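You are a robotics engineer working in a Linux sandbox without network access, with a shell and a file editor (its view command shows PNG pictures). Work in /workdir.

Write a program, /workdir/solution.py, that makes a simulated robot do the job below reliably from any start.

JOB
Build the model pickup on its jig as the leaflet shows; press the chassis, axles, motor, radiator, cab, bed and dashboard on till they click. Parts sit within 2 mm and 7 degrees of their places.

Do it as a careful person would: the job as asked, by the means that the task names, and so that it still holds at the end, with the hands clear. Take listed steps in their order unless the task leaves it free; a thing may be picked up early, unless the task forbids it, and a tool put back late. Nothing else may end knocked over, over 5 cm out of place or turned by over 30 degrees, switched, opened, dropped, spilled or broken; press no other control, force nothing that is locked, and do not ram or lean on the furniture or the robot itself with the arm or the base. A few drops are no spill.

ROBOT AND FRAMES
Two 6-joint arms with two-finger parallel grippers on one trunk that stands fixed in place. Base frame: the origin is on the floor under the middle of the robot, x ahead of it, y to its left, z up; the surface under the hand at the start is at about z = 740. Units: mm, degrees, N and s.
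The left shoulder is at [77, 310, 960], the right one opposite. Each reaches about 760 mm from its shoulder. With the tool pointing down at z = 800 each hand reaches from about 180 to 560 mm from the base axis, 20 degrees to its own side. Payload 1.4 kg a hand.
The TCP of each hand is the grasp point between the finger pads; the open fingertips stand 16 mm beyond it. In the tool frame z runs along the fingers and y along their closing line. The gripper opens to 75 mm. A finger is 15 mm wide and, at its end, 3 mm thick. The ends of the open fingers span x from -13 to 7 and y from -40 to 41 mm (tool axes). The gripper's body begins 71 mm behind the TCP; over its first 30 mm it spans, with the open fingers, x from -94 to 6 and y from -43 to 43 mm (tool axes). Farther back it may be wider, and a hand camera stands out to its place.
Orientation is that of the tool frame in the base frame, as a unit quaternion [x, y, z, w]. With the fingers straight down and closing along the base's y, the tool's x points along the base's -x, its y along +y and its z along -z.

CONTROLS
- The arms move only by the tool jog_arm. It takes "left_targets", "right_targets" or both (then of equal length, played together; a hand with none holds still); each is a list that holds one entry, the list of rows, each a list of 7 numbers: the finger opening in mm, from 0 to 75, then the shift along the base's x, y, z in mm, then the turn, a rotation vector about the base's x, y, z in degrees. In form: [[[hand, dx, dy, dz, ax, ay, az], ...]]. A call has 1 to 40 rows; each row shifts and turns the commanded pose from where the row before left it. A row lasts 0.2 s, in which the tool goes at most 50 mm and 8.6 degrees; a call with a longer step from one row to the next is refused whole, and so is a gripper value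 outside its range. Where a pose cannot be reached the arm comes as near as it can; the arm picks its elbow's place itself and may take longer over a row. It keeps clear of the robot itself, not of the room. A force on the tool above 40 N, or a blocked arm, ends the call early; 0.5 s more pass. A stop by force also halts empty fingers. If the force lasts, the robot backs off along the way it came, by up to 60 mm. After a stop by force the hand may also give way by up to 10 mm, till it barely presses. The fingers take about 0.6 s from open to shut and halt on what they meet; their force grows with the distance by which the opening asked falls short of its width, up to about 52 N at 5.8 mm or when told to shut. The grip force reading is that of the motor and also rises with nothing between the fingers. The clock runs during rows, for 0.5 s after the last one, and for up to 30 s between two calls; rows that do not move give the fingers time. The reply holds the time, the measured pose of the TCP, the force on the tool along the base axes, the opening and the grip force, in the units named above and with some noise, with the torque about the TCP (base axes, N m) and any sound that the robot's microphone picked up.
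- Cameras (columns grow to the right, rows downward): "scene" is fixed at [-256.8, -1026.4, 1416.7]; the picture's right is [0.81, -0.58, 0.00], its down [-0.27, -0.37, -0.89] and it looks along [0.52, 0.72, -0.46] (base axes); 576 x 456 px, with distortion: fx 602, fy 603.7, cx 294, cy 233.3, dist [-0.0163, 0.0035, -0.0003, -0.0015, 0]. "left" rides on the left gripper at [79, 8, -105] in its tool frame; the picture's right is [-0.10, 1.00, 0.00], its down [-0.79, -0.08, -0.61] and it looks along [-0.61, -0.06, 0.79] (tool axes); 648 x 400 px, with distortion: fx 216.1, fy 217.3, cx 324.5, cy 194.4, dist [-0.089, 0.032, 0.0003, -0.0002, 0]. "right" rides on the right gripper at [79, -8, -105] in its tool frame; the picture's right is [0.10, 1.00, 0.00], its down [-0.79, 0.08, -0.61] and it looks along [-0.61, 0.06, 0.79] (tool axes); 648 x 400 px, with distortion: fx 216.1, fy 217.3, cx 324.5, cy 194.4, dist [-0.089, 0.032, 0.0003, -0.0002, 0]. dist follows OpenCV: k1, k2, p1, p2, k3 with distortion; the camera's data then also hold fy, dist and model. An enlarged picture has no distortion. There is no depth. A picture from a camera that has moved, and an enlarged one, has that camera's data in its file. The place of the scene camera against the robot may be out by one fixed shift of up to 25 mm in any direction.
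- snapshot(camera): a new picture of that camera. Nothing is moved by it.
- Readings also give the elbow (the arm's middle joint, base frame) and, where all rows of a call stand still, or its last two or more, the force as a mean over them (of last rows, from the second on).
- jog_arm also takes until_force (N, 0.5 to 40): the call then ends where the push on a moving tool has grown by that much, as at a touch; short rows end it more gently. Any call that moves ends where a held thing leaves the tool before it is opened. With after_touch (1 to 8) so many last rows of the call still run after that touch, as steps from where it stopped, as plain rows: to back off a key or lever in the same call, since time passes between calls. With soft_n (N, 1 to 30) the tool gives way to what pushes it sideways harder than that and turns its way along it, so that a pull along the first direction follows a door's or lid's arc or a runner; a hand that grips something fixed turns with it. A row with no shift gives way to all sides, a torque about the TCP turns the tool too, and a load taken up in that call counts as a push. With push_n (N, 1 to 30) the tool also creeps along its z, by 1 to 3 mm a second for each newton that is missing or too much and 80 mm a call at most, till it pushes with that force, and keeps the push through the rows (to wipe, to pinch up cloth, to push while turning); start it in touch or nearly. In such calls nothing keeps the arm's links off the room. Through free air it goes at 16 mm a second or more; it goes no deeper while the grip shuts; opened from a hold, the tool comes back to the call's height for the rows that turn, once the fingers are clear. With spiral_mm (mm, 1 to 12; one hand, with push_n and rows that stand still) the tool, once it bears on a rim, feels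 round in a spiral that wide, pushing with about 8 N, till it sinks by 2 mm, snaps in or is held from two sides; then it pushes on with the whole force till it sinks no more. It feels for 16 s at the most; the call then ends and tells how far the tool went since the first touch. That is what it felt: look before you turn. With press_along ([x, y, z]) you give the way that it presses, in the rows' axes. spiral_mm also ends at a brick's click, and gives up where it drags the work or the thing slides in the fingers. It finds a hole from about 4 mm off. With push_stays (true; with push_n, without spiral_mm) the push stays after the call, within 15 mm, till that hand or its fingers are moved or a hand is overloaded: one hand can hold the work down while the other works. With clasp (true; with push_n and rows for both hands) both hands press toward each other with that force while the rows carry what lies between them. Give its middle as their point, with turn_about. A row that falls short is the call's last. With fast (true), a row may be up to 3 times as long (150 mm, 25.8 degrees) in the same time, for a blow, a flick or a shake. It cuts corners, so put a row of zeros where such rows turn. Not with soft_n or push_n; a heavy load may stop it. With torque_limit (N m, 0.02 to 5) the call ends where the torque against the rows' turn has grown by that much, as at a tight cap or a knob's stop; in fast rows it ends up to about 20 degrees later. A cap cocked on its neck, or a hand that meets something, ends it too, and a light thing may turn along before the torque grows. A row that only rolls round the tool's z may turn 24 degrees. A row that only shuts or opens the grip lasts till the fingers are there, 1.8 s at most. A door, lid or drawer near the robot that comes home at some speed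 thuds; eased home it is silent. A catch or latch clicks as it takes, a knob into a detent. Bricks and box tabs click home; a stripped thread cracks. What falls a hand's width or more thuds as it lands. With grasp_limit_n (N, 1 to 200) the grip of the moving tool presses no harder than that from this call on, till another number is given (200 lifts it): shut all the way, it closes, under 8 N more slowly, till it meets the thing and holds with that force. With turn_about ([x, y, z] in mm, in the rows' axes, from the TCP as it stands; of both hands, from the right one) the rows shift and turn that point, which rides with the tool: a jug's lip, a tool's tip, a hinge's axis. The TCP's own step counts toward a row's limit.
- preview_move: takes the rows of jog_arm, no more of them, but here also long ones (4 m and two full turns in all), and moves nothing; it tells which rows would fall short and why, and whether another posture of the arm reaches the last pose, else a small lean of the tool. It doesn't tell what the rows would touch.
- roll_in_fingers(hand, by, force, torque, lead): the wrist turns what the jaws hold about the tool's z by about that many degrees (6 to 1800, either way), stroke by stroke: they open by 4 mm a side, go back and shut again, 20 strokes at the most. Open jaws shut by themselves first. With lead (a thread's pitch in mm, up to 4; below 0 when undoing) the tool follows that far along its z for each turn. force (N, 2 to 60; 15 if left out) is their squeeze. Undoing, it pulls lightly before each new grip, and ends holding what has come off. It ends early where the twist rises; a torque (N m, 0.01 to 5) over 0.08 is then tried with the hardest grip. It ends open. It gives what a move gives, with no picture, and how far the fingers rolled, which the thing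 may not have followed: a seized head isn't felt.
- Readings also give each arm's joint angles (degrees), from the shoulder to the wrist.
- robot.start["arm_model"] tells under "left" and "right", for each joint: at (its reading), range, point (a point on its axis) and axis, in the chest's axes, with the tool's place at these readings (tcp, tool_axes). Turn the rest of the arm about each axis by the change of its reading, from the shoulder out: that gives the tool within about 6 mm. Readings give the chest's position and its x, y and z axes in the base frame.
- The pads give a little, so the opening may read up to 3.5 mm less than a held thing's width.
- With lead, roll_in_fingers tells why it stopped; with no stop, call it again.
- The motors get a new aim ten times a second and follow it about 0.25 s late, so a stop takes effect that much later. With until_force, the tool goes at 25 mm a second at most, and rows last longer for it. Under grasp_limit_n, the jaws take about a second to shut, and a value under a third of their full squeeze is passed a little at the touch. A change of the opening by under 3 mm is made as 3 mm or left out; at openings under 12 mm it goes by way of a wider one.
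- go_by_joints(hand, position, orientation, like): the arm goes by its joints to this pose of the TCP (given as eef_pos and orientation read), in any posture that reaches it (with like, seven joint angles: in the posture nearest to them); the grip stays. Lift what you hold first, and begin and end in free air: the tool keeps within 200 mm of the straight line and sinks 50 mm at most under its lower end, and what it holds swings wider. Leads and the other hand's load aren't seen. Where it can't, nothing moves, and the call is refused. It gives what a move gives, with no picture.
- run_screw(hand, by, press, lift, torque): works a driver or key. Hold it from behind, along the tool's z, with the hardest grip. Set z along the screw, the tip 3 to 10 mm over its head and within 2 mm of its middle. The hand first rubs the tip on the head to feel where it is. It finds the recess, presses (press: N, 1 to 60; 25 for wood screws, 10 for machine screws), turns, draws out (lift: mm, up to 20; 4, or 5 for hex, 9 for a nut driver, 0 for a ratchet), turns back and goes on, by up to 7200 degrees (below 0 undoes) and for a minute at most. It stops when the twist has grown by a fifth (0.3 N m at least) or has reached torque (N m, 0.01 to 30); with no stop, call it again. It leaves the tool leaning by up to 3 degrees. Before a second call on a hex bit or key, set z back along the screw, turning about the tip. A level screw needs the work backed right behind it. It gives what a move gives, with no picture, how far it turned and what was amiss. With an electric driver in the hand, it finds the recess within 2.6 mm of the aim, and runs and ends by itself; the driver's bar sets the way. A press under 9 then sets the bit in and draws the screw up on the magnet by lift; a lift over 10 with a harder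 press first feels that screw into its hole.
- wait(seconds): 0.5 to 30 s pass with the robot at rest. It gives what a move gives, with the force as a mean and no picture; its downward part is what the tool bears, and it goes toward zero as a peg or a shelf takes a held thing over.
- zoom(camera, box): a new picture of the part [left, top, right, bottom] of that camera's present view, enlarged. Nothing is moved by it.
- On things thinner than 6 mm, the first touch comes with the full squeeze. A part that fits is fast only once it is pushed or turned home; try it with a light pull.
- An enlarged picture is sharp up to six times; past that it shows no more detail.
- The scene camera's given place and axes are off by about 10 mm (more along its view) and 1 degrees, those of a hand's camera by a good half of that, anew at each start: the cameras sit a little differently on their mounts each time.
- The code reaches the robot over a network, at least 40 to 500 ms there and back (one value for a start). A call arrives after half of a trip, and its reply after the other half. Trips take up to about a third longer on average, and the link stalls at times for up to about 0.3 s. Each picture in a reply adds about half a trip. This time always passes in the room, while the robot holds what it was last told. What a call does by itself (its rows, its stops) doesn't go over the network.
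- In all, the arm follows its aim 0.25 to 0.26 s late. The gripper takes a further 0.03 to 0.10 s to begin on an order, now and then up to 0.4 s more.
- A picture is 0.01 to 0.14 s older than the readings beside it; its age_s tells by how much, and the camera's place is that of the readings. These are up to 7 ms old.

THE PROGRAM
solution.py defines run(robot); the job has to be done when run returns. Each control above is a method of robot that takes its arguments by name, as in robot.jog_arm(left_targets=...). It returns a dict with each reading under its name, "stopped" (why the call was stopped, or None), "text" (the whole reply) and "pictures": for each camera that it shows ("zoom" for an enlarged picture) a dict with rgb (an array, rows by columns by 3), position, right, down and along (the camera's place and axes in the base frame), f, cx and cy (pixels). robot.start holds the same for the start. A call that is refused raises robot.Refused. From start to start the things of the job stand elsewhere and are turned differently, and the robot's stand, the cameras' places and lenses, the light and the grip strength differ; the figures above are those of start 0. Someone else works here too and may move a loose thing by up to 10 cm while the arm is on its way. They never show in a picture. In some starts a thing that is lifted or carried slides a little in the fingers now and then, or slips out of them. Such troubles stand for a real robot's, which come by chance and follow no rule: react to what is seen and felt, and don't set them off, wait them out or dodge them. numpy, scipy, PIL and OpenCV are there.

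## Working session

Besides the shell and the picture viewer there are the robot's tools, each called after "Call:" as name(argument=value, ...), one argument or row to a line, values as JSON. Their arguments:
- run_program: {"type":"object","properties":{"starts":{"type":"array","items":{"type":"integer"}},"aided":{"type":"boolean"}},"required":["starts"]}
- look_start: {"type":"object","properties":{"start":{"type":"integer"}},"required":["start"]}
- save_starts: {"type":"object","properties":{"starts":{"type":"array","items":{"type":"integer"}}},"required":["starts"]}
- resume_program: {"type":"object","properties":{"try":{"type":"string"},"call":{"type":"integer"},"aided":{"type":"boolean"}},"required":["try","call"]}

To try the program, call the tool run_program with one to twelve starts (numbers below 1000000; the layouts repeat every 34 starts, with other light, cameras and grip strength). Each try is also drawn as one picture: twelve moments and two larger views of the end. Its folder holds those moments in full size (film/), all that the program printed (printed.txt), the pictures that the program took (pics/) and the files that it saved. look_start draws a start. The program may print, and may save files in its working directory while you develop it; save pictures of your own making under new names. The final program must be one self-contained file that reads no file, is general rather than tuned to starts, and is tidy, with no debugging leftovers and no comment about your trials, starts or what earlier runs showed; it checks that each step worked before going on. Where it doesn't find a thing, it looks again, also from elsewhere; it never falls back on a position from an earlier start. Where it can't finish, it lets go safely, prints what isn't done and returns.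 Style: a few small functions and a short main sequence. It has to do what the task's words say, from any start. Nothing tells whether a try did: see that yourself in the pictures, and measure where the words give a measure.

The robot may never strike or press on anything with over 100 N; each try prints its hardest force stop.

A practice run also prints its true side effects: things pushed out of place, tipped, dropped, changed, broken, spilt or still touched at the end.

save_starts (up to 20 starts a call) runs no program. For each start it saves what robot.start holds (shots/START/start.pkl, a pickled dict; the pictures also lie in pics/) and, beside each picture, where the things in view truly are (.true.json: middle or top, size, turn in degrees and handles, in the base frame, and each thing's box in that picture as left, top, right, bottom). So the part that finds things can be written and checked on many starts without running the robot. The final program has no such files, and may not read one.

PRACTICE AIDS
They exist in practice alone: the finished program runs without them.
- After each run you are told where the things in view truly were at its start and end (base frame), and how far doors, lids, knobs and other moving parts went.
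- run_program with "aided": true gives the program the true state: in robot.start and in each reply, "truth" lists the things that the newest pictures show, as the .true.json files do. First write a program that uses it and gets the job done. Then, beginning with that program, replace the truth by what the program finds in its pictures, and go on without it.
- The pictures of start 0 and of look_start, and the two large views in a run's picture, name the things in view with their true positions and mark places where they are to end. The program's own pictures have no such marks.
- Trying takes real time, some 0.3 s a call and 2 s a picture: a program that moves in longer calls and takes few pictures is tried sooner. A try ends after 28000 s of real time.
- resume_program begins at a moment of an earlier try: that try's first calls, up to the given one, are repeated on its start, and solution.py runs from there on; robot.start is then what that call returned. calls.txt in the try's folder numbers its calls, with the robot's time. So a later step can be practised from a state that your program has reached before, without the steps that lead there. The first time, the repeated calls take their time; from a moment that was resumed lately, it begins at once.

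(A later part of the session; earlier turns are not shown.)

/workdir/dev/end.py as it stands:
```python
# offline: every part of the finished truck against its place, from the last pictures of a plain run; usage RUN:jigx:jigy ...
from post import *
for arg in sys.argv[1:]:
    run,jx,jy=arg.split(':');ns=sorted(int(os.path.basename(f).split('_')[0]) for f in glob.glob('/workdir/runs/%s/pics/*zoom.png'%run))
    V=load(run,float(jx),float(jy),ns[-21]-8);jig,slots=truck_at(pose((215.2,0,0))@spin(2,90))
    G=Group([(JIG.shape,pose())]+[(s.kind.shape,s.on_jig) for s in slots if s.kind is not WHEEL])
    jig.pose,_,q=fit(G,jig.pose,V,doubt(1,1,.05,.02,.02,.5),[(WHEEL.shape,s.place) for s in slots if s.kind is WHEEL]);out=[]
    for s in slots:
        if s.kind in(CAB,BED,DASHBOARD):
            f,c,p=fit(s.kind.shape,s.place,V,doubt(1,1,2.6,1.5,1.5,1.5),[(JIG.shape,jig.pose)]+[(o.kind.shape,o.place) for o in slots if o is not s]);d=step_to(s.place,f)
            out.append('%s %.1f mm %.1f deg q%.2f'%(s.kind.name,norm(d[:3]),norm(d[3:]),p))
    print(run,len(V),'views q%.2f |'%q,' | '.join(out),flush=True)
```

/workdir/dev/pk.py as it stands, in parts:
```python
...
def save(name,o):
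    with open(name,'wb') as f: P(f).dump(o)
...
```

Call:
run_program(
  starts=[124,129,133,134,135,55],
)

```text
start 124: the program ran to its end; ended at 2789 s after 1678 calls; force stops 0; side effects: none; picture: runs/069_start124/film.png
truly, at the start (base frame, mm): chrome truck bumper middle [303.0, 378.0, 752.0], turned 65.0 degrees; whitewall wheel middle [384.0, 311.0, 773.0], turned -90.0 degrees; whitewall wheel middle [430.0, 311.0, 773.0], turned -90.0 degrees; chrome truck bumper middle [254.0, 79.0, 754.0], turned -77.0 degrees; whitewall wheel middle [476.0, 311.0, 773.0], turned -90.0 degrees; whitewall wheel middle [522.0, 311.0, 773.0], turned -90.0 degrees; tan bucket seat middle [615.0, -239.0, 763.0], turned 28.0 degrees; tan bucket seat middle [270.0, -96.0, 763.0], turned 127.0 degrees; chrome windshield middle [415.0, -172.0, 761.0], turned 74.0 degrees; chrome roll bar middle [272.0, -364.0, 763.0], turned -88.0 degrees; white fuel tank middle [581.0, -308.0, 760.0], turned -116.0 degrees; black chassis middle [323.0, 10.0, 754.0], turned -90.0 degrees; gray axle middle [374.0, 6.0, 751.0], turned -179.0 degrees; gray axle middle [474.0, 235.0, 751.0], turned -109.0 degrees; yellow truck motor middle [388.0, 152.0, 765.0], turned 161.0 degrees; chrome radiator shell middle [251.0, 280.0, 753.0], turned 115.0 degrees
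truly, at the end (base frame, mm): chrome truck bumper middle [453.0, -109.0, 796.0], turned 89.0 degrees; whitewall wheel middle [411.0, -78.0, 793.0], turned -90.0 degrees; whitewall wheel middle [411.0, 108.0, 793.0], turned -90.0 degrees; chrome truck bumper middle [453.0, 129.0, 796.0], turned -90.0 degrees; whitewall wheel middle [495.0, 108.0, 793.0], turned -90.0 degrees; whitewall wheel middle [495.0, -78.0, 793.0], turned -90.0 degrees; tan bucket seat middle [467.0, -19.0, 815.0], turned -90.0 degrees; tan bucket seat middle [440.0, -19.0, 815.0], turned -90.0 degrees; chrome windshield middle [453.0, 21.0, 842.0], turned 91.0 degrees; chrome roll bar middle [452.0, -51.0, 828.0], turned 90.0 degrees; white fuel tank middle [453.0, -80.0, 818.0], turned -90.0 degrees; black chassis middle [453.0, 10.0, 786.0], turned -90.0 degrees; gray axle middle [453.0, 108.0, 793.0], turned -90.0 degrees; yellow truck motor middle [453.0, 57.0, 807.0], turned -90.0 degrees; chrome radiator shell middle [453.0, 91.0, 809.0], turned -90.0 degrees; red truck cab middle [453.0, -3.0, 805.0], turned -90.0 degrees
The pickup is built.

start 129: the program ran to its end; ended at 2992 s after 1988 calls; force stops 0; side effects: none; picture: runs/069_start129/film.png
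truly, at the start (base frame, mm): chrome truck bumper middle [321.0, 262.0, 754.0], turned 26.0 degrees; whitewall wheel middle [434.0, 211.0, 773.0], turned -90.0 degrees; whitewall wheel middle [480.0, 211.0, 773.0], turned -90.0 degrees; chrome truck bumper middle [356.0, 74.0, 754.0], turned -84.0 degrees; whitewall wheel middle [526.0, 211.0, 773.0], turned -90.0 degrees; whitewall wheel middle [572.0, 211.0, 773.0], turned -90.0 degrees; tan bucket seat middle [276.0, -277.0, 760.0], turned -180.0 degrees; tan bucket seat middle [476.0, -225.0, 763.0], turned 38.0 degrees; chrome windshield middle [408.0, -359.0, 761.0], turned -61.0 degrees; chrome roll bar middle [407.0, -417.0, 769.0], turned 32.0 degrees; white fuel tank middle [337.0, -443.0, 760.0], turned 132.0 degrees; black chassis middle [373.0, -90.0, 754.0], turned -90.0 degrees; gray axle middle [543.0, 85.0, 751.0], turned -90.0 degrees; gray axle middle [543.0, 137.0, 751.0], turned -90.0 degrees; yellow truck motor middle [296.0, -45.0, 765.0], turned -176.0 degrees; chrome radiator shell middle [305.0, 133.0, 753.0], turned -158.0 degrees
truly, at the end (base frame, mm): chrome truck bumper middle [503.0, -209.0, 796.0], turned 90.0 degrees; whitewall wheel middle [462.0, -178.0, 793.0], turned -90.0 degrees; whitewall wheel middle [461.0, 8.0, 793.0], turned -90.0 degrees; chrome truck bumper middle [503.0, 29.0, 796.0], turned -90.0 degrees; whitewall wheel middle [546.0, 8.0, 793.0], turned -90.0 degrees; whitewall wheel middle [546.0, -178.0, 793.0], turned 90.0 degrees; tan bucket seat middle [490.0, -119.0, 815.0], turned -91.0 degrees; chrome windshield middle [503.0, -79.0, 842.0], turned -89.0 degrees; chrome roll bar middle [504.0, -151.0, 828.0], turned -90.0 degrees; white fuel tank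 middle [503.0, -180.0, 818.0], turned 90.0 degrees; black chassis middle [503.0, -90.0, 786.0], turned -90.0 degrees; gray axle middle [503.0, 8.0, 793.0], turned -90.0 degrees; gray axle middle [504.0, -178.0, 793.0], turned 90.0 degrees; yellow truck motor middle [503.0, -43.0, 807.0], turned -89.0 degrees; chrome radiator shell middle [503.0, -9.0, 809.0], turned -89.0 degrees; red truck cab middle [503.0, -103.0, 805.0], turned -90.0 degrees
The pickup is built.

start 133: the program ran to its end; ended at 2113 s after 1753 calls; force stops 0; side effects: none; picture: runs/069_start133/film.png
truly, at the start (base frame, mm): chrome truck bumper middle [415.0, 333.0, 752.0], turned -128.0 degrees; whitewall wheel middle [384.0, 261.0, 773.0], turned -90.0 degrees; whitewall wheel middle [430.0, 261.0, 773.0], turned -90.0 degrees; chrome truck bumper middle [434.0, 91.0, 754.0], turned 103.0 degrees; whitewall wheel middle [476.0, 261.0, 773.0], turned -90.0 degrees; whitewall wheel middle [522.0, 261.0, 773.0], turned -90.0 degrees; tan bucket seat middle [311.0, -270.0, 763.0], turned -166.0 degrees; tan bucket seat middle [413.0, -186.0, 763.0], turned -46.0 degrees; chrome windshield middle [243.0, -230.0, 761.0], turned 2.0 degrees; chrome roll bar middle [275.0, -382.0, 769.0], turned -178.0 degrees; white fuel tank middle [302.0, -322.0, 760.0], turned 155.0 degrees; black chassis middle [323.0, -40.0, 754.0], turned -90.0 degrees; gray axle middle [293.0, 111.0, 751.0], turned 88.0 degrees; gray axle middle [283.0, 169.0, 751.0], turned -101.0 degrees; yellow truck motor middle [520.0, 164.0, 765.0], turned -101.0 degrees; chrome radiator shell middle [237.0, -65.0, 753.0], turned 155.0 degrees
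truly, at the end (base frame, mm): chrome truck bumper middle [453.0, -159.0, 796.0], turned 90.0 degrees; whitewall wheel middle [411.0, -129.0, 793.0], turned -89.0 degrees; whitewall wheel middle [411.0, 57.0, 793.0], turned -90.0 degrees; chrome truck bumper middle [452.0, 78.0, 796.0], turned -90.0 degrees; whitewall wheel middle [495.0, 58.0, 793.0], turned -90.0 degrees; whitewall wheel middle [496.0, -128.0, 793.0], turned -89.0 degrees; tan bucket seat middle [466.0, -69.0, 815.0], turned -90.0 degrees; tan bucket seat middle [439.0, -69.0, 815.0], turned -90.0 degrees; chrome windshield middle [453.0, -29.0, 842.0], turned -89.0 degrees; chrome roll bar middle [454.0, -102.0, 828.0], turned -90.0 degrees; white fuel tank middle [453.0, -130.0, 818.0], turned -90.0 degrees; black chassis middle [453.0, -40.0, 786.0], turned -90.0 degrees; gray axle middle [453.0, 58.0, 793.0], turned 90.0 degrees; yellow truck motor middle [453.0, 7.0, 807.0], turned -90.0 degrees; chrome radiator shell middle [453.0, 41.0, 809.0], turned -88.0 degrees; red truck cab middle [453.0, -53.0, 805.0], turned -90.0 degrees
The pickup is built.

start 134: the program ran to its end; ended at 2820 s after 1899 calls; force stops 0; side effects: none; picture: runs/069_start134/film.png
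truly, at the start (base frame, mm): chrome truck bumper middle [229.0, 331.0, 750.0], turned 178.0 degrees; whitewall wheel middle [384.0, 361.0, 773.0], turned -90.0 degrees; whitewall wheel middle [430.0, 361.0, 773.0], turned -90.0 degrees; chrome truck bumper middle [296.0, 330.0, 754.0], turned -90.0 degrees; whitewall wheel middle [476.0, 361.0, 773.0], turned -90.0 degrees; whitewall wheel middle [522.0, 361.0, 773.0], turned -90.0 degrees; tan bucket seat middle [447.0, -138.0, 763.0], turned 83.0 degrees; tan bucket seat middle [543.0, -12.0, 763.0], turned 175.0 degrees; chrome windshield middle [403.0, -127.0, 761.0], turned 30.0 degrees; chrome roll bar middle [595.0, -236.0, 769.0], turned -10.0 degrees; white fuel tank middle [382.0, -229.0, 760.0], turned -7.0 degrees; black chassis middle [323.0, 60.0, 754.0], turned -90.0 degrees; gray axle middle [546.0, 199.0, 751.0], turned 174.0 degrees; gray axle middle [620.0, 303.0, 751.0], turned 83.0 degrees; yellow truck motor middle [340.0, 237.0, 765.0], turned -51.0 degrees; chrome radiator shell middle [268.0, 11.0, 753.0], turned 30.0 degrees
truly, at the end (base frame, mm): chrome truck bumper middle [453.0, -58.0, 796.0], turned 91.0 degrees; whitewall wheel middle [411.0, -28.0, 793.0], turned -90.0 degrees; whitewall wheel middle [411.0, 158.0, 793.0], turned -90.0 degrees; chrome truck bumper middle [453.0, 179.0, 796.0], turned -90.0 degrees; whitewall wheel middle [495.0, 158.0, 793.0], turned -90.0 degrees; whitewall wheel middle [495.0, -28.0, 793.0], turned -90.0 degrees; tan bucket seat middle [467.0, 31.0, 815.0], turned -90.0 degrees; tan bucket seat middle [440.0, 32.0, 815.0], turned -90.0 degrees; chrome windshield middle [453.0, 71.0, 842.0], turned 90.0 degrees; chrome roll bar middle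 [453.0, -1.0, 828.0], turned 90.0 degrees; white fuel tank middle [453.0, -30.0, 818.0], turned 90.0 degrees; black chassis middle [453.0, 60.0, 786.0], turned -90.0 degrees; gray axle middle [453.0, 158.0, 793.0], turned 90.0 degrees; gray axle middle [453.0, -28.0, 793.0], turned 90.0 degrees; yellow truck motor middle [453.0, 107.0, 807.0], turned -90.0 degrees; chrome radiator shell middle [453.0, 141.0, 809.0], turned -89.0 degrees
The pickup is built.

start 135: the program ran to its end; ended at 2593 s after 1865 calls; force stops 0; side effects: none; picture: runs/069_start135/film.png
truly, at the start (base frame, mm): chrome truck bumper middle [456.0, 264.0, 754.0], turned -75.0 degrees; whitewall wheel middle [434.0, 211.0, 773.0], turned -90.0 degrees; whitewall wheel middle [480.0, 211.0, 773.0], turned -90.0 degrees; chrome truck bumper middle [577.0, 116.0, 754.0], turned 89.0 degrees; whitewall wheel middle [526.0, 211.0, 773.0], turned -90.0 degrees; whitewall wheel middle [572.0, 211.0, 773.0], turned -90.0 degrees; tan bucket seat middle [422.0, -272.0, 763.0], turned -137.0 degrees; tan bucket seat middle [563.0, -178.0, 763.0], turned 93.0 degrees; chrome windshield middle [361.0, -327.0, 761.0], turned 82.0 degrees; chrome roll bar middle [329.0, -444.0, 769.0], turned 61.0 degrees; white fuel tank middle [526.0, -433.0, 760.0], turned -161.0 degrees; black chassis middle [351.0, -90.0, 754.0], turned 58.0 degrees; gray axle middle [543.0, 85.0, 751.0], turned -90.0 degrees; gray axle middle [559.0, 42.0, 751.0], turned 98.0 degrees; yellow truck motor middle [458.0, 142.0, 765.0], turned 109.0 degrees; chrome radiator shell middle [322.0, 128.0, 753.0], turned 111.0 degrees
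truly, at the end (base frame, mm): chrome truck bumper middle [502.0, -208.0, 796.0], turned 90.0 degrees; whitewall wheel middle [461.0, -178.0, 793.0], turned -90.0 degrees; whitewall wheel middle [461.0, 8.0, 793.0], turned -90.0 degrees; chrome truck bumper middle [503.0, 29.0, 796.0], turned -90.0 degrees; whitewall wheel middle [545.0, 8.0, 793.0], turned -90.0 degrees; whitewall wheel middle [545.0, -178.0, 793.0], turned 90.0 degrees; tan bucket seat middle [489.0, -119.0, 815.0], turned -90.0 degrees; tan bucket seat middle [516.0, -119.0, 815.0], turned -90.0 degrees; chrome windshield middle [503.0, -79.0, 842.0], turned 89.0 degrees; chrome roll bar middle [503.0, -151.0, 828.0], turned -90.0 degrees; white fuel tank middle [502.0, -180.0, 818.0], turned -90.0 degrees; black chassis middle [503.0, -90.0, 786.0], turned -90.0 degrees; gray axle middle [503.0, 8.0, 793.0], turned -90.0 degrees; gray axle middle [503.0, -178.0, 793.0], turned -90.0 degrees; yellow truck motor middle [503.0, -43.0, 807.0], turned -90.0 degrees; chrome radiator shell middle [503.0, -9.0, 809.0], turned -90.0 degrees
The pickup is built.

start 55: the program ran to its end; ended at 2337 s after 1672 calls; force stops 0; side effects: none; picture: runs/069_start55/film.png
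truly, at the start (base frame, mm): chrome truck bumper middle [316.0, 256.0, 754.0], turned -36.0 degrees; whitewall wheel middle [384.0, 211.0, 773.0], turned -90.0 degrees; whitewall wheel middle [430.0, 211.0, 773.0], turned -90.0 degrees; chrome truck bumper middle [238.0, 141.0, 754.0], turned 6.0 degrees; whitewall wheel middle [476.0, 211.0, 773.0], turned -90.0 degrees; whitewall wheel middle [522.0, 211.0, 773.0], turned -90.0 degrees; tan bucket seat middle [387.0, -206.0, 763.0], turned 33.0 degrees; tan bucket seat middle [294.0, -329.0, 763.0], turned -18.0 degrees; chrome windshield middle [371.0, -105.0, 761.0], turned -176.0 degrees; chrome roll bar middle [327.0, -381.0, 769.0], turned -7.0 degrees; white fuel tank middle [360.0, -474.0, 750.0], turned -105.0 degrees; black chassis middle [323.0, -90.0, 754.0], turned -90.0 degrees; gray axle middle [450.0, 48.0, 751.0], turned -107.0 degrees; gray axle middle [493.0, 137.0, 751.0], turned -90.0 degrees; yellow truck motor middle [320.0, 169.0, 765.0], turned 26.0 degrees; chrome radiator shell middle [288.0, 68.0, 753.0], turned -104.0 degrees
truly, at the end (base frame, mm): chrome truck bumper middle [453.0, -208.0, 796.0], turned 89.0 degrees; whitewall wheel middle [411.0, -178.0, 793.0], turned -90.0 degrees; whitewall wheel middle [411.0, 8.0, 793.0], turned -90.0 degrees; chrome truck bumper middle [453.0, 29.0, 796.0], turned -90.0 degrees; whitewall wheel middle [495.0, 8.0, 793.0], turned -91.0 degrees; whitewall wheel middle [495.0, -178.0, 793.0], turned -90.0 degrees; tan bucket seat middle [440.0, -119.0, 815.0], turned -90.0 degrees; tan bucket seat middle [466.0, -119.0, 815.0], turned -91.0 degrees; chrome windshield middle [453.0, -79.0, 842.0], turned 90.0 degrees; chrome roll bar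 middle [452.0, -151.0, 828.0], turned 90.0 degrees; white fuel tank middle [453.0, -180.0, 818.0], turned 90.0 degrees; black chassis middle [453.0, -90.0, 786.0], turned -90.0 degrees; gray axle middle [453.0, 8.0, 793.0], turned -90.0 degrees; gray axle middle [453.0, -178.0, 793.0], turned 90.0 degrees; yellow truck motor middle [453.0, -43.0, 807.0], turned -90.0 degrees; chrome radiator shell middle [453.0, -9.0, 809.0], turned -91.0 degrees
The pickup is built.
```

```bash
cd /workdir; for s in 124 129 133 134 135 55; do echo "== $s"; cut -c1-220 runs/069_start$s/printed.txt | head -20; done; cd dev; export OMP_NUM_THREADS=1 OPENBLAS_NUM_THREADS=1; timeout 500 python end.py 069_start124:453:10 069_start129:503:-90 069_start133:453:-40 069_start134:453:60 069_start135:503:-90 069_start55:453:-90 2>&1 | cut -c1-220 | tail -30
```

```text
== 124
The pickup is built.
== 129
The pickup is built.
== 133
The pickup is built.
== 134
The pickup is built.
== 135
The pickup is built.
== 55
The pickup is built.
069_start124 24 views q0.63 | cab 0.4 mm 0.0 deg q0.68 | dashboard 0.3 mm 1.9 deg q0.48 | bed 0.2 mm 0.3 deg q0.73
069_start129 23 views q0.64 | cab 0.6 mm 0.4 deg q0.72 | dashboard 0.3 mm 1.3 deg q0.59 | bed 0.4 mm 0.4 deg q0.71
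069_start133 22 views q0.59 | cab 0.3 mm 0.4 deg q0.70 | dashboard 0.1 mm 2.7 deg q0.46 | bed 0.4 mm 0.4 deg q0.64
069_start134 21 views q0.64 | cab 0.4 mm 0.4 deg q0.75 | dashboard 0.4 mm 2.6 deg q0.63 | bed 0.2 mm 0.2 deg q0.71
069_start135 21 views q0.64 | cab 0.3 mm 0.3 deg q0.74 | dashboard 0.5 mm 1.3 deg q0.55 | bed 0.3 mm 0.2 deg q0.75
069_start55 21 views q0.63 | cab 0.5 mm 0.5 deg q0.74 | dashboard 0.9 mm 1.5 deg q0.56 | bed 0.3 mm 0.2 deg q0.69
```

View /workdir/runs/069_start129/film.png

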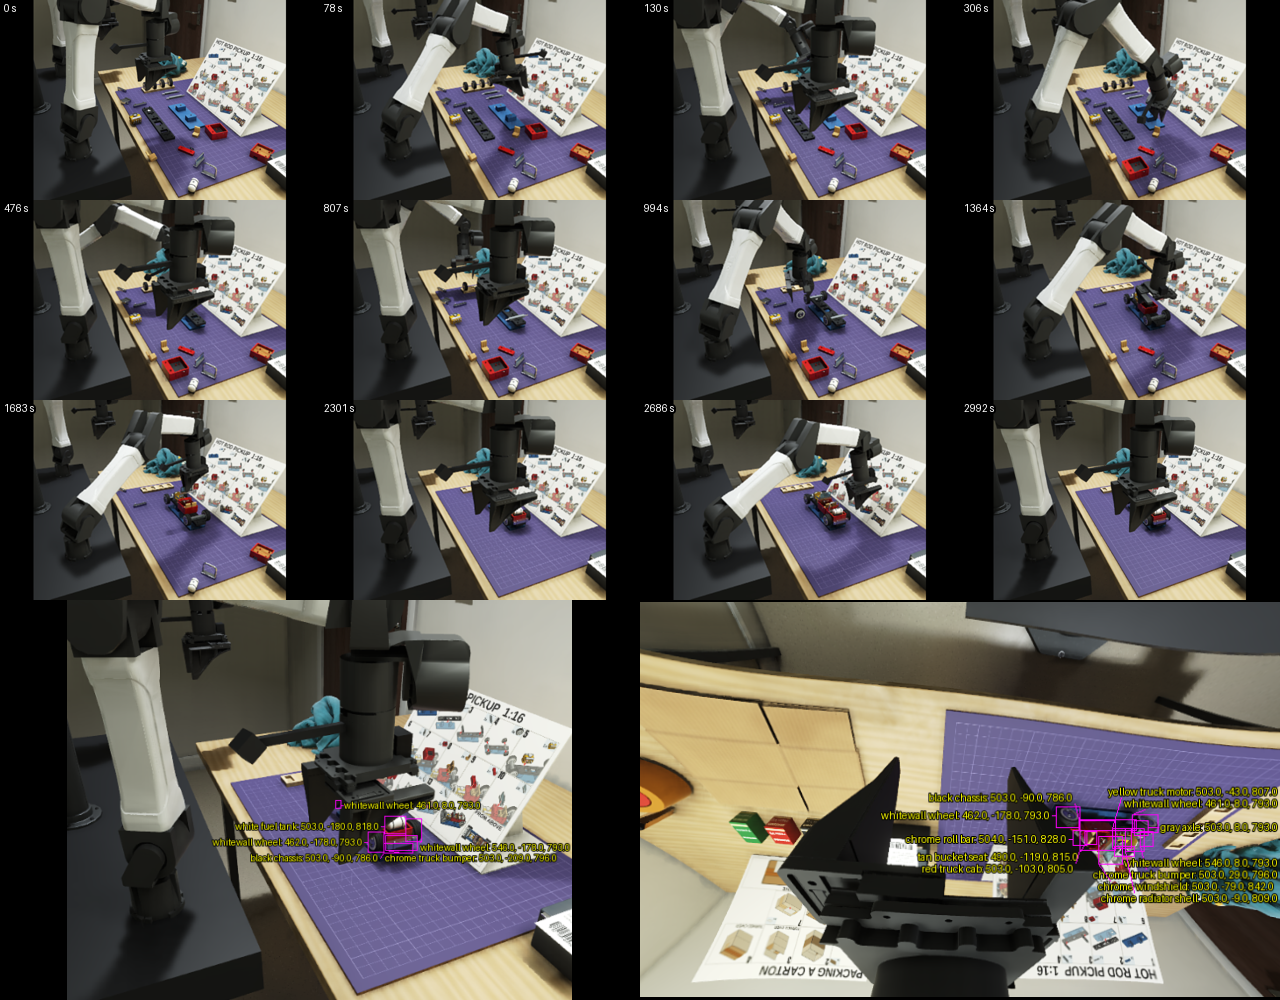

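```bash
cd /workdir; ls runs/069_start129/pics | grep png | tail -30 | tr '\n' ' '; echo; ls runs/069_start129; tail -30 runs/069_start129/calls.txt | cut -c1-120
```

```text
917_right.png 918_zoom.png 920_right.png 921_zoom.png 924_right.png 925_zoom.png 930_right.png 932_right.png 933_zoom.png 936_right.png 937_zoom.png 938_zoom.png 942_right.png 944_right.png 959_right.png 960_zoom.png 962_right.png 963_zoom.png 966_right.png 967_zoom.png 972_right.png 973_zoom.png 976_right.png 977_zoom.png 978_zoom.png 982_right.png 984_right.png 986_right.png 997_right.png 999_right.png 
calls.txt
film
film.png
pics
printed.txt
solution.py
1959 2943.2 s zoom
1960 2944.4 s snapshot
1961 2944.9 s zoom
1962 2945.6 s zoom
1963 2949.4 s jog_arm
1964 2953.8 s jog_arm
1965 2954.1 s snapshot
1966 2954.5 s zoom
1967 2957.0 s jog_arm
1968 2957.3 s snapshot
1969 2957.7 s zoom
1970 2960.9 s jog_arm
1971 2961.2 s snapshot
1972 2962.5 s wait
1973 2962.7 s snapshot
1974 2964.1 s wait
1975 2964.3 s snapshot
1976 2965.7 s wait
1977 2966.0 s zoom
1978 2971.6 s jog_arm
1979 2975.5 s jog_arm
1980 2975.8 s snapshot
1981 2976.2 s zoom
1982 2981.7 s jog_arm
1983 2981.9 s snapshot
1984 2982.3 s zoom
1985 2985.3 s jog_arm
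1986 2985.6 s snapshot
1987 2986.0 s zoom
1988 2992.0 s jog_arm
```

```bash
cd /workdir; python - <<'E'
import glob,os
from PIL import Image
fs=sorted(glob.glob('runs/069_start129/pics/*_zoom.png'),key=lambda f:int(os.path.basename(f).split('_')[0]))[-24:]
W,H=320,240
im=Image.new('RGB',(W*6,H*4))
for i,f in enumerate(fs):
    a=Image.open(f).convert('RGB');a.thumbnail((W,H));im.paste(a,((i%6)*W,(i//6)*H))
im.save('/tmp/m129.png');print([os.path.basename(f) for f in fs])
E
```

```text
['1982_zoom.png', '1990_zoom.png', '1993_zoom.png', '1996_zoom.png', '1999_zoom.png', '2002_zoom.png', '2004_zoom.png', '2005_zoom.png', '2007_zoom.png', '2008_zoom.png', '2011_zoom.png', '2014_zoom.png', '2017_zoom.png', '2025_zoom.png', '2028_zoom.png', '2033_zoom.png', '2035_zoom.png', '2036_zoom.png', '2040_zoom.png', '2043_zoom.png', '2051_zoom.png', '2055_zoom.png', '2059_zoom.png', '2062_zoom.png']
```

View /tmp/m129.png

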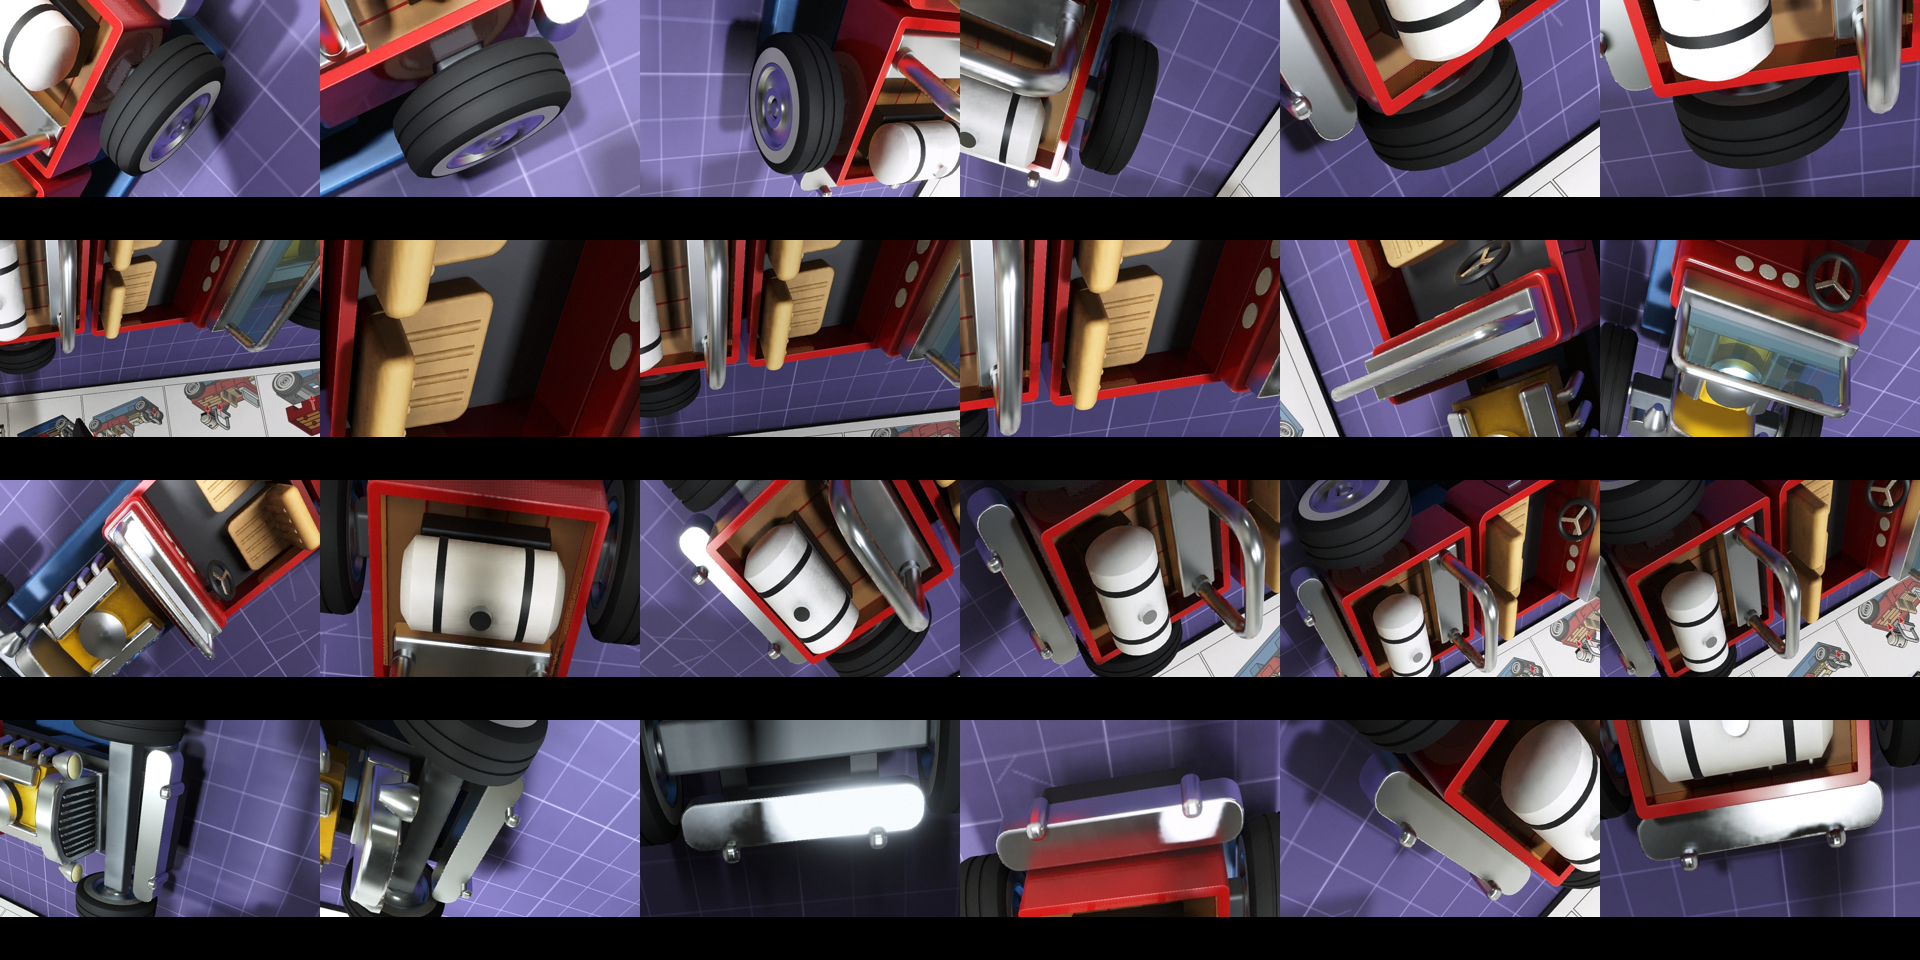

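Call:
run_program(
  starts=[56,58,61,62,63,64],
)

```text
start 56: the program ran to its end; ended at 1903 s after 1623 calls; force stops 0; side effects: none; picture: runs/070_start56/film.png
truly, at the start (base frame, mm): chrome truck bumper middle [303.0, 378.0, 752.0], turned 65.0 degrees; whitewall wheel middle [384.0, 311.0, 773.0], turned -90.0 degrees; whitewall wheel middle [430.0, 311.0, 773.0], turned -90.0 degrees; chrome truck bumper middle [254.0, 80.0, 754.0], turned -76.0 degrees; whitewall wheel middle [476.0, 311.0, 773.0], turned -90.0 degrees; whitewall wheel middle [522.0, 311.0, 773.0], turned -90.0 degrees; tan bucket seat middle [615.0, -238.0, 763.0], turned 28.0 degrees; tan bucket seat middle [270.0, -96.0, 763.0], turned 127.0 degrees; chrome windshield middle [415.0, -172.0, 761.0], turned 74.0 degrees; chrome roll bar middle [273.0, -364.0, 763.0], turned -88.0 degrees; white fuel tank middle [581.0, -308.0, 760.0], turned -116.0 degrees; black chassis middle [323.0, 10.0, 754.0], turned -90.0 degrees; gray axle middle [374.0, 6.0, 751.0], turned -179.0 degrees; gray axle middle [474.0, 235.0, 751.0], turned -109.0 degrees; yellow truck motor middle [388.0, 152.0, 765.0], turned 162.0 degrees; chrome radiator shell middle [251.0, 280.0, 753.0], turned 115.0 degrees
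truly, at the end (base frame, mm): chrome truck bumper middle [453.0, -109.0, 796.0], turned 90.0 degrees; whitewall wheel middle [411.0, -78.0, 793.0], turned -90.0 degrees; whitewall wheel middle [410.0, 108.0, 793.0], turned -89.0 degrees; chrome truck bumper middle [453.0, 129.0, 796.0], turned -90.0 degrees; whitewall wheel middle [495.0, 108.0, 793.0], turned -90.0 degrees; whitewall wheel middle [495.0, -78.0, 793.0], turned -90.0 degrees; tan bucket seat middle [466.0, -19.0, 815.0], turned -90.0 degrees; tan bucket seat middle [440.0, -18.0, 815.0], turned -91.0 degrees; chrome windshield middle [453.0, 21.0, 842.0], turned 90.0 degrees; chrome roll bar middle [452.0, -51.0, 828.0], turned 90.0 degrees; white fuel tank middle [453.0, -80.0, 818.0], turned -90.0 degrees; black chassis middle [453.0, 10.0, 786.0], turned -90.0 degrees; gray axle middle [453.0, -78.0, 793.0], turned 90.0 degrees; gray axle middle [453.0, 108.0, 793.0], turned -90.0 degrees; yellow truck motor middle [453.0, 57.0, 807.0], turned -90.0 degrees; chrome radiator shell middle [453.0, 91.0, 809.0], turned -90.0 degrees
The pickup is built.

start 58: the program ran to its end; ended at 2427 s after 1668 calls; force stops 0; side effects: none; picture: runs/070_start58/film.png
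truly, at the start (base frame, mm): chrome truck bumper middle [497.0, 387.0, 752.0], turned 172.0 degrees; whitewall wheel middle [334.0, 311.0, 773.0], turned -90.0 degrees; whitewall wheel middle [380.0, 311.0, 773.0], turned -90.0 degrees; chrome truck bumper middle [179.0, 104.0, 751.0], turned -8.0 degrees; whitewall wheel middle [426.0, 311.0, 773.0], turned -90.0 degrees; whitewall wheel middle [472.0, 311.0, 773.0], turned -90.0 degrees; tan bucket seat middle [220.0, 1.0, 763.0], turned 89.0 degrees; tan bucket seat middle [540.0, -249.0, 763.0], turned 38.0 degrees; chrome windshield middle [215.0, -242.0, 761.0], turned -160.0 degrees; chrome roll bar middle [400.0, -371.0, 763.0], turned -88.0 degrees; white fuel tank middle [326.0, -372.0, 750.0], turned 91.0 degrees; black chassis middle [297.0, -3.0, 754.0], turned 81.0 degrees; gray axle middle [415.0, 201.0, 751.0], turned 90.0 degrees; gray axle middle [443.0, 237.0, 751.0], turned -90.0 degrees; yellow truck motor middle [268.0, 167.0, 765.0], turned -143.0 degrees; chrome radiator shell middle [218.0, 240.0, 753.0], turned 75.0 degrees
truly, at the end (base frame, mm): chrome truck bumper middle [403.0, -108.0, 796.0], turned 91.0 degrees; whitewall wheel middle [361.0, -78.0, 793.0], turned -90.0 degrees; whitewall wheel middle [361.0, 108.0, 793.0], turned -89.0 degrees; chrome truck bumper middle [403.0, 129.0, 796.0], turned -90.0 degrees; whitewall wheel middle [446.0, 108.0, 793.0], turned -90.0 degrees; whitewall wheel middle [445.0, -78.0, 793.0], turned -90.0 degrees; tan bucket seat middle [389.0, -19.0, 815.0], turned -90.0 degrees; tan bucket seat middle [416.0, -19.0, 815.0], turned -91.0 degrees; chrome windshield middle [403.0, 21.0, 842.0], turned -90.0 degrees; chrome roll bar middle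 [403.0, -51.0, 828.0], turned -90.0 degrees; white fuel tank middle [403.0, -80.0, 818.0], turned -90.0 degrees; black chassis middle [403.0, 10.0, 786.0], turned -90.0 degrees; gray axle middle [403.0, 108.0, 793.0], turned 90.0 degrees; yellow truck motor middle [403.0, 57.0, 807.0], turned -90.0 degrees; chrome radiator shell middle [403.0, 91.0, 809.0], turned -90.0 degrees; red truck cab middle [403.0, -3.0, 805.0], turned -90.0 degrees
chassis: the arm has no free way
seat: it is no longer where it was
The pickup is built.

start 61: the program ran to its end; ended at 4181 s after 2555 calls; force stops 0; side effects: none; picture: runs/070_start61/film.png
truly, at the start (base frame, mm): chrome truck bumper middle [321.0, 262.0, 754.0], turned 26.0 degrees; whitewall wheel middle [434.0, 211.0, 773.0], turned -90.0 degrees; whitewall wheel middle [480.0, 211.0, 773.0], turned -90.0 degrees; chrome truck bumper middle [356.0, 75.0, 754.0], turned -84.0 degrees; whitewall wheel middle [526.0, 211.0, 773.0], turned -90.0 degrees; whitewall wheel middle [572.0, 211.0, 773.0], turned -90.0 degrees; tan bucket seat middle [276.0, -277.0, 760.0], turned -180.0 degrees; tan bucket seat middle [476.0, -224.0, 763.0], turned 38.0 degrees; chrome windshield middle [408.0, -359.0, 761.0], turned -61.0 degrees; chrome roll bar middle [407.0, -416.0, 769.0], turned 32.0 degrees; white fuel tank middle [337.0, -443.0, 760.0], turned 132.0 degrees; black chassis middle [373.0, -90.0, 754.0], turned -90.0 degrees; gray axle middle [543.0, 85.0, 751.0], turned -90.0 degrees; gray axle middle [543.0, 137.0, 751.0], turned -90.0 degrees; yellow truck motor middle [296.0, -45.0, 765.0], turned -176.0 degrees; chrome radiator shell middle [305.0, 133.0, 753.0], turned -158.0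 degrees
truly, at the end (base frame, mm): chrome truck bumper middle [503.0, -208.0, 796.0], turned 90.0 degrees; whitewall wheel middle [461.0, -178.0, 793.0], turned -90.0 degrees; whitewall wheel middle [461.0, 8.0, 793.0], turned -90.0 degrees; chrome truck bumper middle [503.0, 29.0, 796.0], turned -90.0 degrees; whitewall wheel middle [546.0, 8.0, 793.0], turned -90.0 degrees; whitewall wheel middle [546.0, -178.0, 793.0], turned 90.0 degrees; tan bucket seat middle [517.0, -118.0, 815.0], turned -90.0 degrees; tan bucket seat middle [490.0, -118.0, 815.0], turned -90.0 degrees; chrome windshield middle [503.0, -79.0, 842.0], turned 90.0 degrees; chrome roll bar middle [504.0, -151.0, 828.0], turned -89.0 degrees; white fuel tank middle [503.0, -180.0, 818.0], turned 90.0 degrees; black chassis middle [503.0, -90.0, 786.0], turned -90.0 degrees; gray axle middle [503.0, 8.0, 793.0], turned -90.0 degrees; gray axle middle [503.0, -178.0, 793.0], turned 90.0 degrees; yellow truck motor middle [503.0, -43.0, 807.0], turned -89.0 degrees; chrome radiator shell middle [503.0, -9.0, 809.0], turned -89.0 degrees
bed: no bed is to be seen
bed: no bed is to be seen
bed: no bed is to be seen
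bed: no bed is to be seen
bed: no bed is to be seen
The pickup is built.

start 62: the program ran to its end; ended at 2436 s after 1867 calls; force stops 0; side effects: none; picture: runs/070_start62/film.png
truly, at the start (base frame, mm): chrome truck bumper middle [670.0, 279.0, 752.0], turned -73.0 degrees; whitewall wheel middle [434.0, 211.0, 773.0], turned -90.0 degrees; whitewall wheel middle [480.0, 211.0, 773.0], turned -90.0 degrees; chrome truck bumper middle [322.0, 161.0, 754.0], turned -74.0 degrees; whitewall wheel middle [526.0, 211.0, 773.0], turned -90.0 degrees; whitewall wheel middle [572.0, 211.0, 773.0], turned -90.0 degrees; tan bucket seat middle [595.0, -129.0, 763.0], turned -7.0 degrees; tan bucket seat middle [302.0, -308.0, 763.0], turned 29.0 degrees; chrome windshield middle [423.0, -282.0, 761.0], turned -167.0 degrees; chrome roll bar middle [289.0, -376.0, 769.0], turned -167.0 degrees; white fuel tank middle [297.0, -445.0, 760.0], turned 177.0 degrees; black chassis middle [357.0, -54.0, 754.0], turned -105.0 degrees; gray axle middle [562.0, 60.0, 751.0], turned 124.0 degrees; gray axle middle [543.0, 137.0, 751.0], turned -90.0 degrees; yellow truck motor middle [433.0, 105.0, 765.0], turned -90.0 degrees; chrome radiator shell middle [348.0, 105.0, 766.0], turned -90.0 degrees
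truly, at the end (base frame, mm): chrome truck bumper middle [504.0, -208.0, 796.0], turned 90.0 degrees; whitewall wheel middle [461.0, -178.0, 793.0], turned -90.0 degrees; whitewall wheel middle [461.0, 8.0, 793.0], turned -90.0 degrees; chrome truck bumper middle [503.0, 29.0, 796.0], turned -90.0 degrees; whitewall wheel middle [545.0, 8.0, 793.0], turned -90.0 degrees; whitewall wheel middle [546.0, -178.0, 793.0], turned 90.0 degrees; tan bucket seat middle [490.0, -119.0, 815.0], turned -91.0 degrees; tan bucket seat middle [517.0, -119.0, 815.0], turned -89.0 degrees; chrome windshield middle [503.0, -79.0, 842.0], turned -90.0 degrees; chrome roll bar middle [503.0, -151.0, 828.0], turned 90.0 degrees; white fuel tank middle [503.0, -180.0, 818.0], turned 90.0 degrees; black chassis middle [503.0, -90.0, 786.0], turned -90.0 degrees; gray axle middle [504.0, -178.0, 793.0], turned 90.0 degrees; gray axle middle [503.0, 8.0, 793.0], turned -90.0 degrees; yellow truck motor middle [503.0, -43.0, 807.0], turned -89.0 degrees; chrome radiator shell middle [503.0, -9.0, 809.0], turned -90.0 degrees
The pickup is built.

start 63: the program ran to its end; ended at 2117 s after 1702 calls; force stops 0; side effects: none; picture: runs/070_start63/film.png
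truly, at the start (base frame, mm): chrome truck bumper middle [440.0, 230.0, 748.0], turned 97.0 degrees; whitewall wheel middle [484.0, 161.0, 773.0], turned -90.0 degrees; whitewall wheel middle [530.0, 161.0, 773.0], turned -90.0 degrees; chrome truck bumper middle [345.0, -82.0, 754.0], turned 128.0 degrees; whitewall wheel middle [576.0, 161.0, 773.0], turned -90.0 degrees; whitewall wheel middle [622.0, 161.0, 773.0], turned -90.0 degrees; tan bucket seat middle [403.0, -404.0, 763.0], turned 152.0 degrees; tan bucket seat middle [358.0, -154.0, 763.0], turned 132.0 degrees; chrome windshield middle [641.0, -232.0, 761.0], turned -12.0 degrees; chrome roll bar middle [428.0, -480.0, 769.0], turned 139.0 degrees; white fuel tank middle [692.0, -462.0, 760.0], turned 89.0 degrees; black chassis middle [423.0, -140.0, 754.0], turned -90.0 degrees; gray axle middle [485.0, -184.0, 751.0], turned -9.0 degrees; gray axle middle [610.0, 20.0, 751.0], turned 104.0 degrees; yellow truck motor middle [443.0, 29.0, 765.0], turned -59.0 degrees; chrome radiator shell middle [356.0, 52.0, 753.0], turned -92.0 degrees
truly, at the end (base frame, mm): chrome truck bumper middle [554.0, -258.0, 796.0], turned 90.0 degrees; whitewall wheel middle [511.0, -228.0, 793.0], turned -90.0 degrees; whitewall wheel middle [510.0, -42.0, 793.0], turned -89.0 degrees; chrome truck bumper middle [552.0, -21.0, 796.0], turned -89.0 degrees; whitewall wheel middle [595.0, -42.0, 793.0], turned -90.0 degrees; whitewall wheel middle [595.0, -227.0, 793.0], turned -90.0 degrees; tan bucket seat middle [566.0, -168.0, 815.0], turned -90.0 degrees; tan bucket seat middle [540.0, -169.0, 815.0], turned -90.0 degrees; chrome windshield middle [553.0, -129.0, 842.0], turned -89.0 degrees; chrome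 roll bar middle [553.0, -201.0, 828.0], turned 90.0 degrees; white fuel tank middle [554.0, -230.0, 818.0], turned 90.0 degrees; black chassis middle [553.0, -140.0, 786.0], turned -90.0 degrees; gray axle middle [553.0, -228.0, 793.0], turned -90.0 degrees; gray axle middle [552.0, -42.0, 793.0], turned 90.0 degrees; yellow truck motor middle [553.0, -93.0, 807.0], turned -89.0 degrees; chrome radiator shell middle [552.0, -59.0, 809.0], turned -90.0 degrees
axle: it is no longer where it was
The pickup is built.

start 64: the program ran to its end; ended at 2644 s after 2157 calls; force stops 0; side effects: none; picture: runs/070_start64/film.png
truly, at the start (base frame, mm): chrome truck bumper middle [320.0, 256.0, 748.0], turned 1.0 degrees; whitewall wheel middle [484.0, 261.0, 773.0], turned -90.0 degrees; whitewall wheel middle [530.0, 261.0, 773.0], turned -90.0 degrees; chrome truck bumper middle [422.0, 123.0, 754.0], turned -143.0 degrees; whitewall wheel middle [576.0, 261.0, 773.0], turned -90.0 degrees; whitewall wheel middle [622.0, 261.0, 773.0], turned -90.0 degrees; tan bucket seat middle [439.0, 29.0, 763.0], turned -40.0 degrees; tan bucket seat middle [397.0, -195.0, 763.0], turned 55.0 degrees; chrome windshield middle [333.0, -191.0, 761.0], turned 144.0 degrees; chrome roll bar middle [449.0, -328.0, 769.0], turned 32.0 degrees; white fuel tank middle [434.0, -407.0, 758.0], turned 50.0 degrees; black chassis middle [358.0, -3.0, 754.0], turned -92.0 degrees; gray axle middle [403.0, 203.0, 751.0], turned -78.0 degrees; gray axle middle [593.0, 187.0, 751.0], turned -90.0 degrees; yellow truck motor middle [500.0, 166.0, 765.0], turned 171.0 degrees; chrome radiator shell middle [625.0, -42.0, 753.0], turned 10.0 degrees
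truly, at the end (base frame, mm): chrome truck bumper middle [553.0, -158.0, 796.0], turned 90.0 degrees; whitewall wheel middle [511.0, -128.0, 793.0], turned -90.0 degrees; whitewall wheel middle [511.0, 58.0, 793.0], turned -90.0 degrees; chrome truck bumper middle [553.0, 78.0, 796.0], turned -91.0 degrees; whitewall wheel middle [595.0, 58.0, 793.0], turned -90.0 degrees; whitewall wheel middle [595.0, -128.0, 793.0], turned 90.0 degrees; tan bucket seat middle [540.0, -69.0, 815.0], turned -92.0 degrees; tan bucket seat middle [567.0, -69.0, 815.0], turned -90.0 degrees; chrome windshield middle [553.0, -29.0, 842.0], turned 90.0 degrees; chrome roll bar middle [553.0, -101.0, 828.0], turned -90.0 degrees; white fuel tank middle [553.0, -130.0, 818.0], turned -90.0 degrees; black chassis middle [553.0, -40.0, 786.0], turned -90.0 degrees; gray axle middle [553.0, 58.0, 793.0], turned -90.0 degrees; yellow truck motor middle [553.0, 7.0, 807.0], turned -90.0 degrees; chrome radiator shell middle [553.0, 41.0, 809.0], turned -90.0 degrees; red truck cab middle [553.0, -53.0, 805.0], turned -90.0 degrees
The pickup is built.
```

```bash
cd /workdir; cd dev; export OMP_NUM_THREADS=1 OPENBLAS_NUM_THREADS=1; timeout 500 python end.py 070_start56:453:10 070_start58:403:10 070_start61:503:-90 070_start62:503:-90 070_start63:553:-140 070_start64:553:-40 2>&1 | cut -c1-220 | tail -30
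```

```text
070_start56 21 views q0.65 | cab 0.4 mm 0.5 deg q0.73 | dashboard 0.5 mm 1.1 deg q0.55 | bed 0.2 mm 0.2 deg q0.78
070_start58 22 views q0.62 | cab 0.4 mm 0.3 deg q0.70 | dashboard 0.5 mm 1.5 deg q0.54 | bed 0.3 mm 0.3 deg q0.70
070_start61 24 views q0.60 | cab 1.2 mm 1.6 deg q0.65 | dashboard 2.9 mm 2.4 deg q0.45 | bed 0.3 mm 0.3 deg q0.70
070_start62 23 views q0.62 | cab 0.4 mm 0.5 deg q0.68 | dashboard 1.0 mm 1.0 deg q0.45 | bed 0.4 mm 0.2 deg q0.73
070_start63 22 views q0.66 | cab 0.3 mm 0.6 deg q0.78 | dashboard 1.2 mm 2.0 deg q0.52 | bed 0.3 mm 0.3 deg q0.73
070_start64 22 views q0.65 | cab 0.4 mm 0.3 deg q0.75 | dashboard 0.6 mm 1.4 deg q0.62 | bed 0.2 mm 0.5 deg q0.73
```

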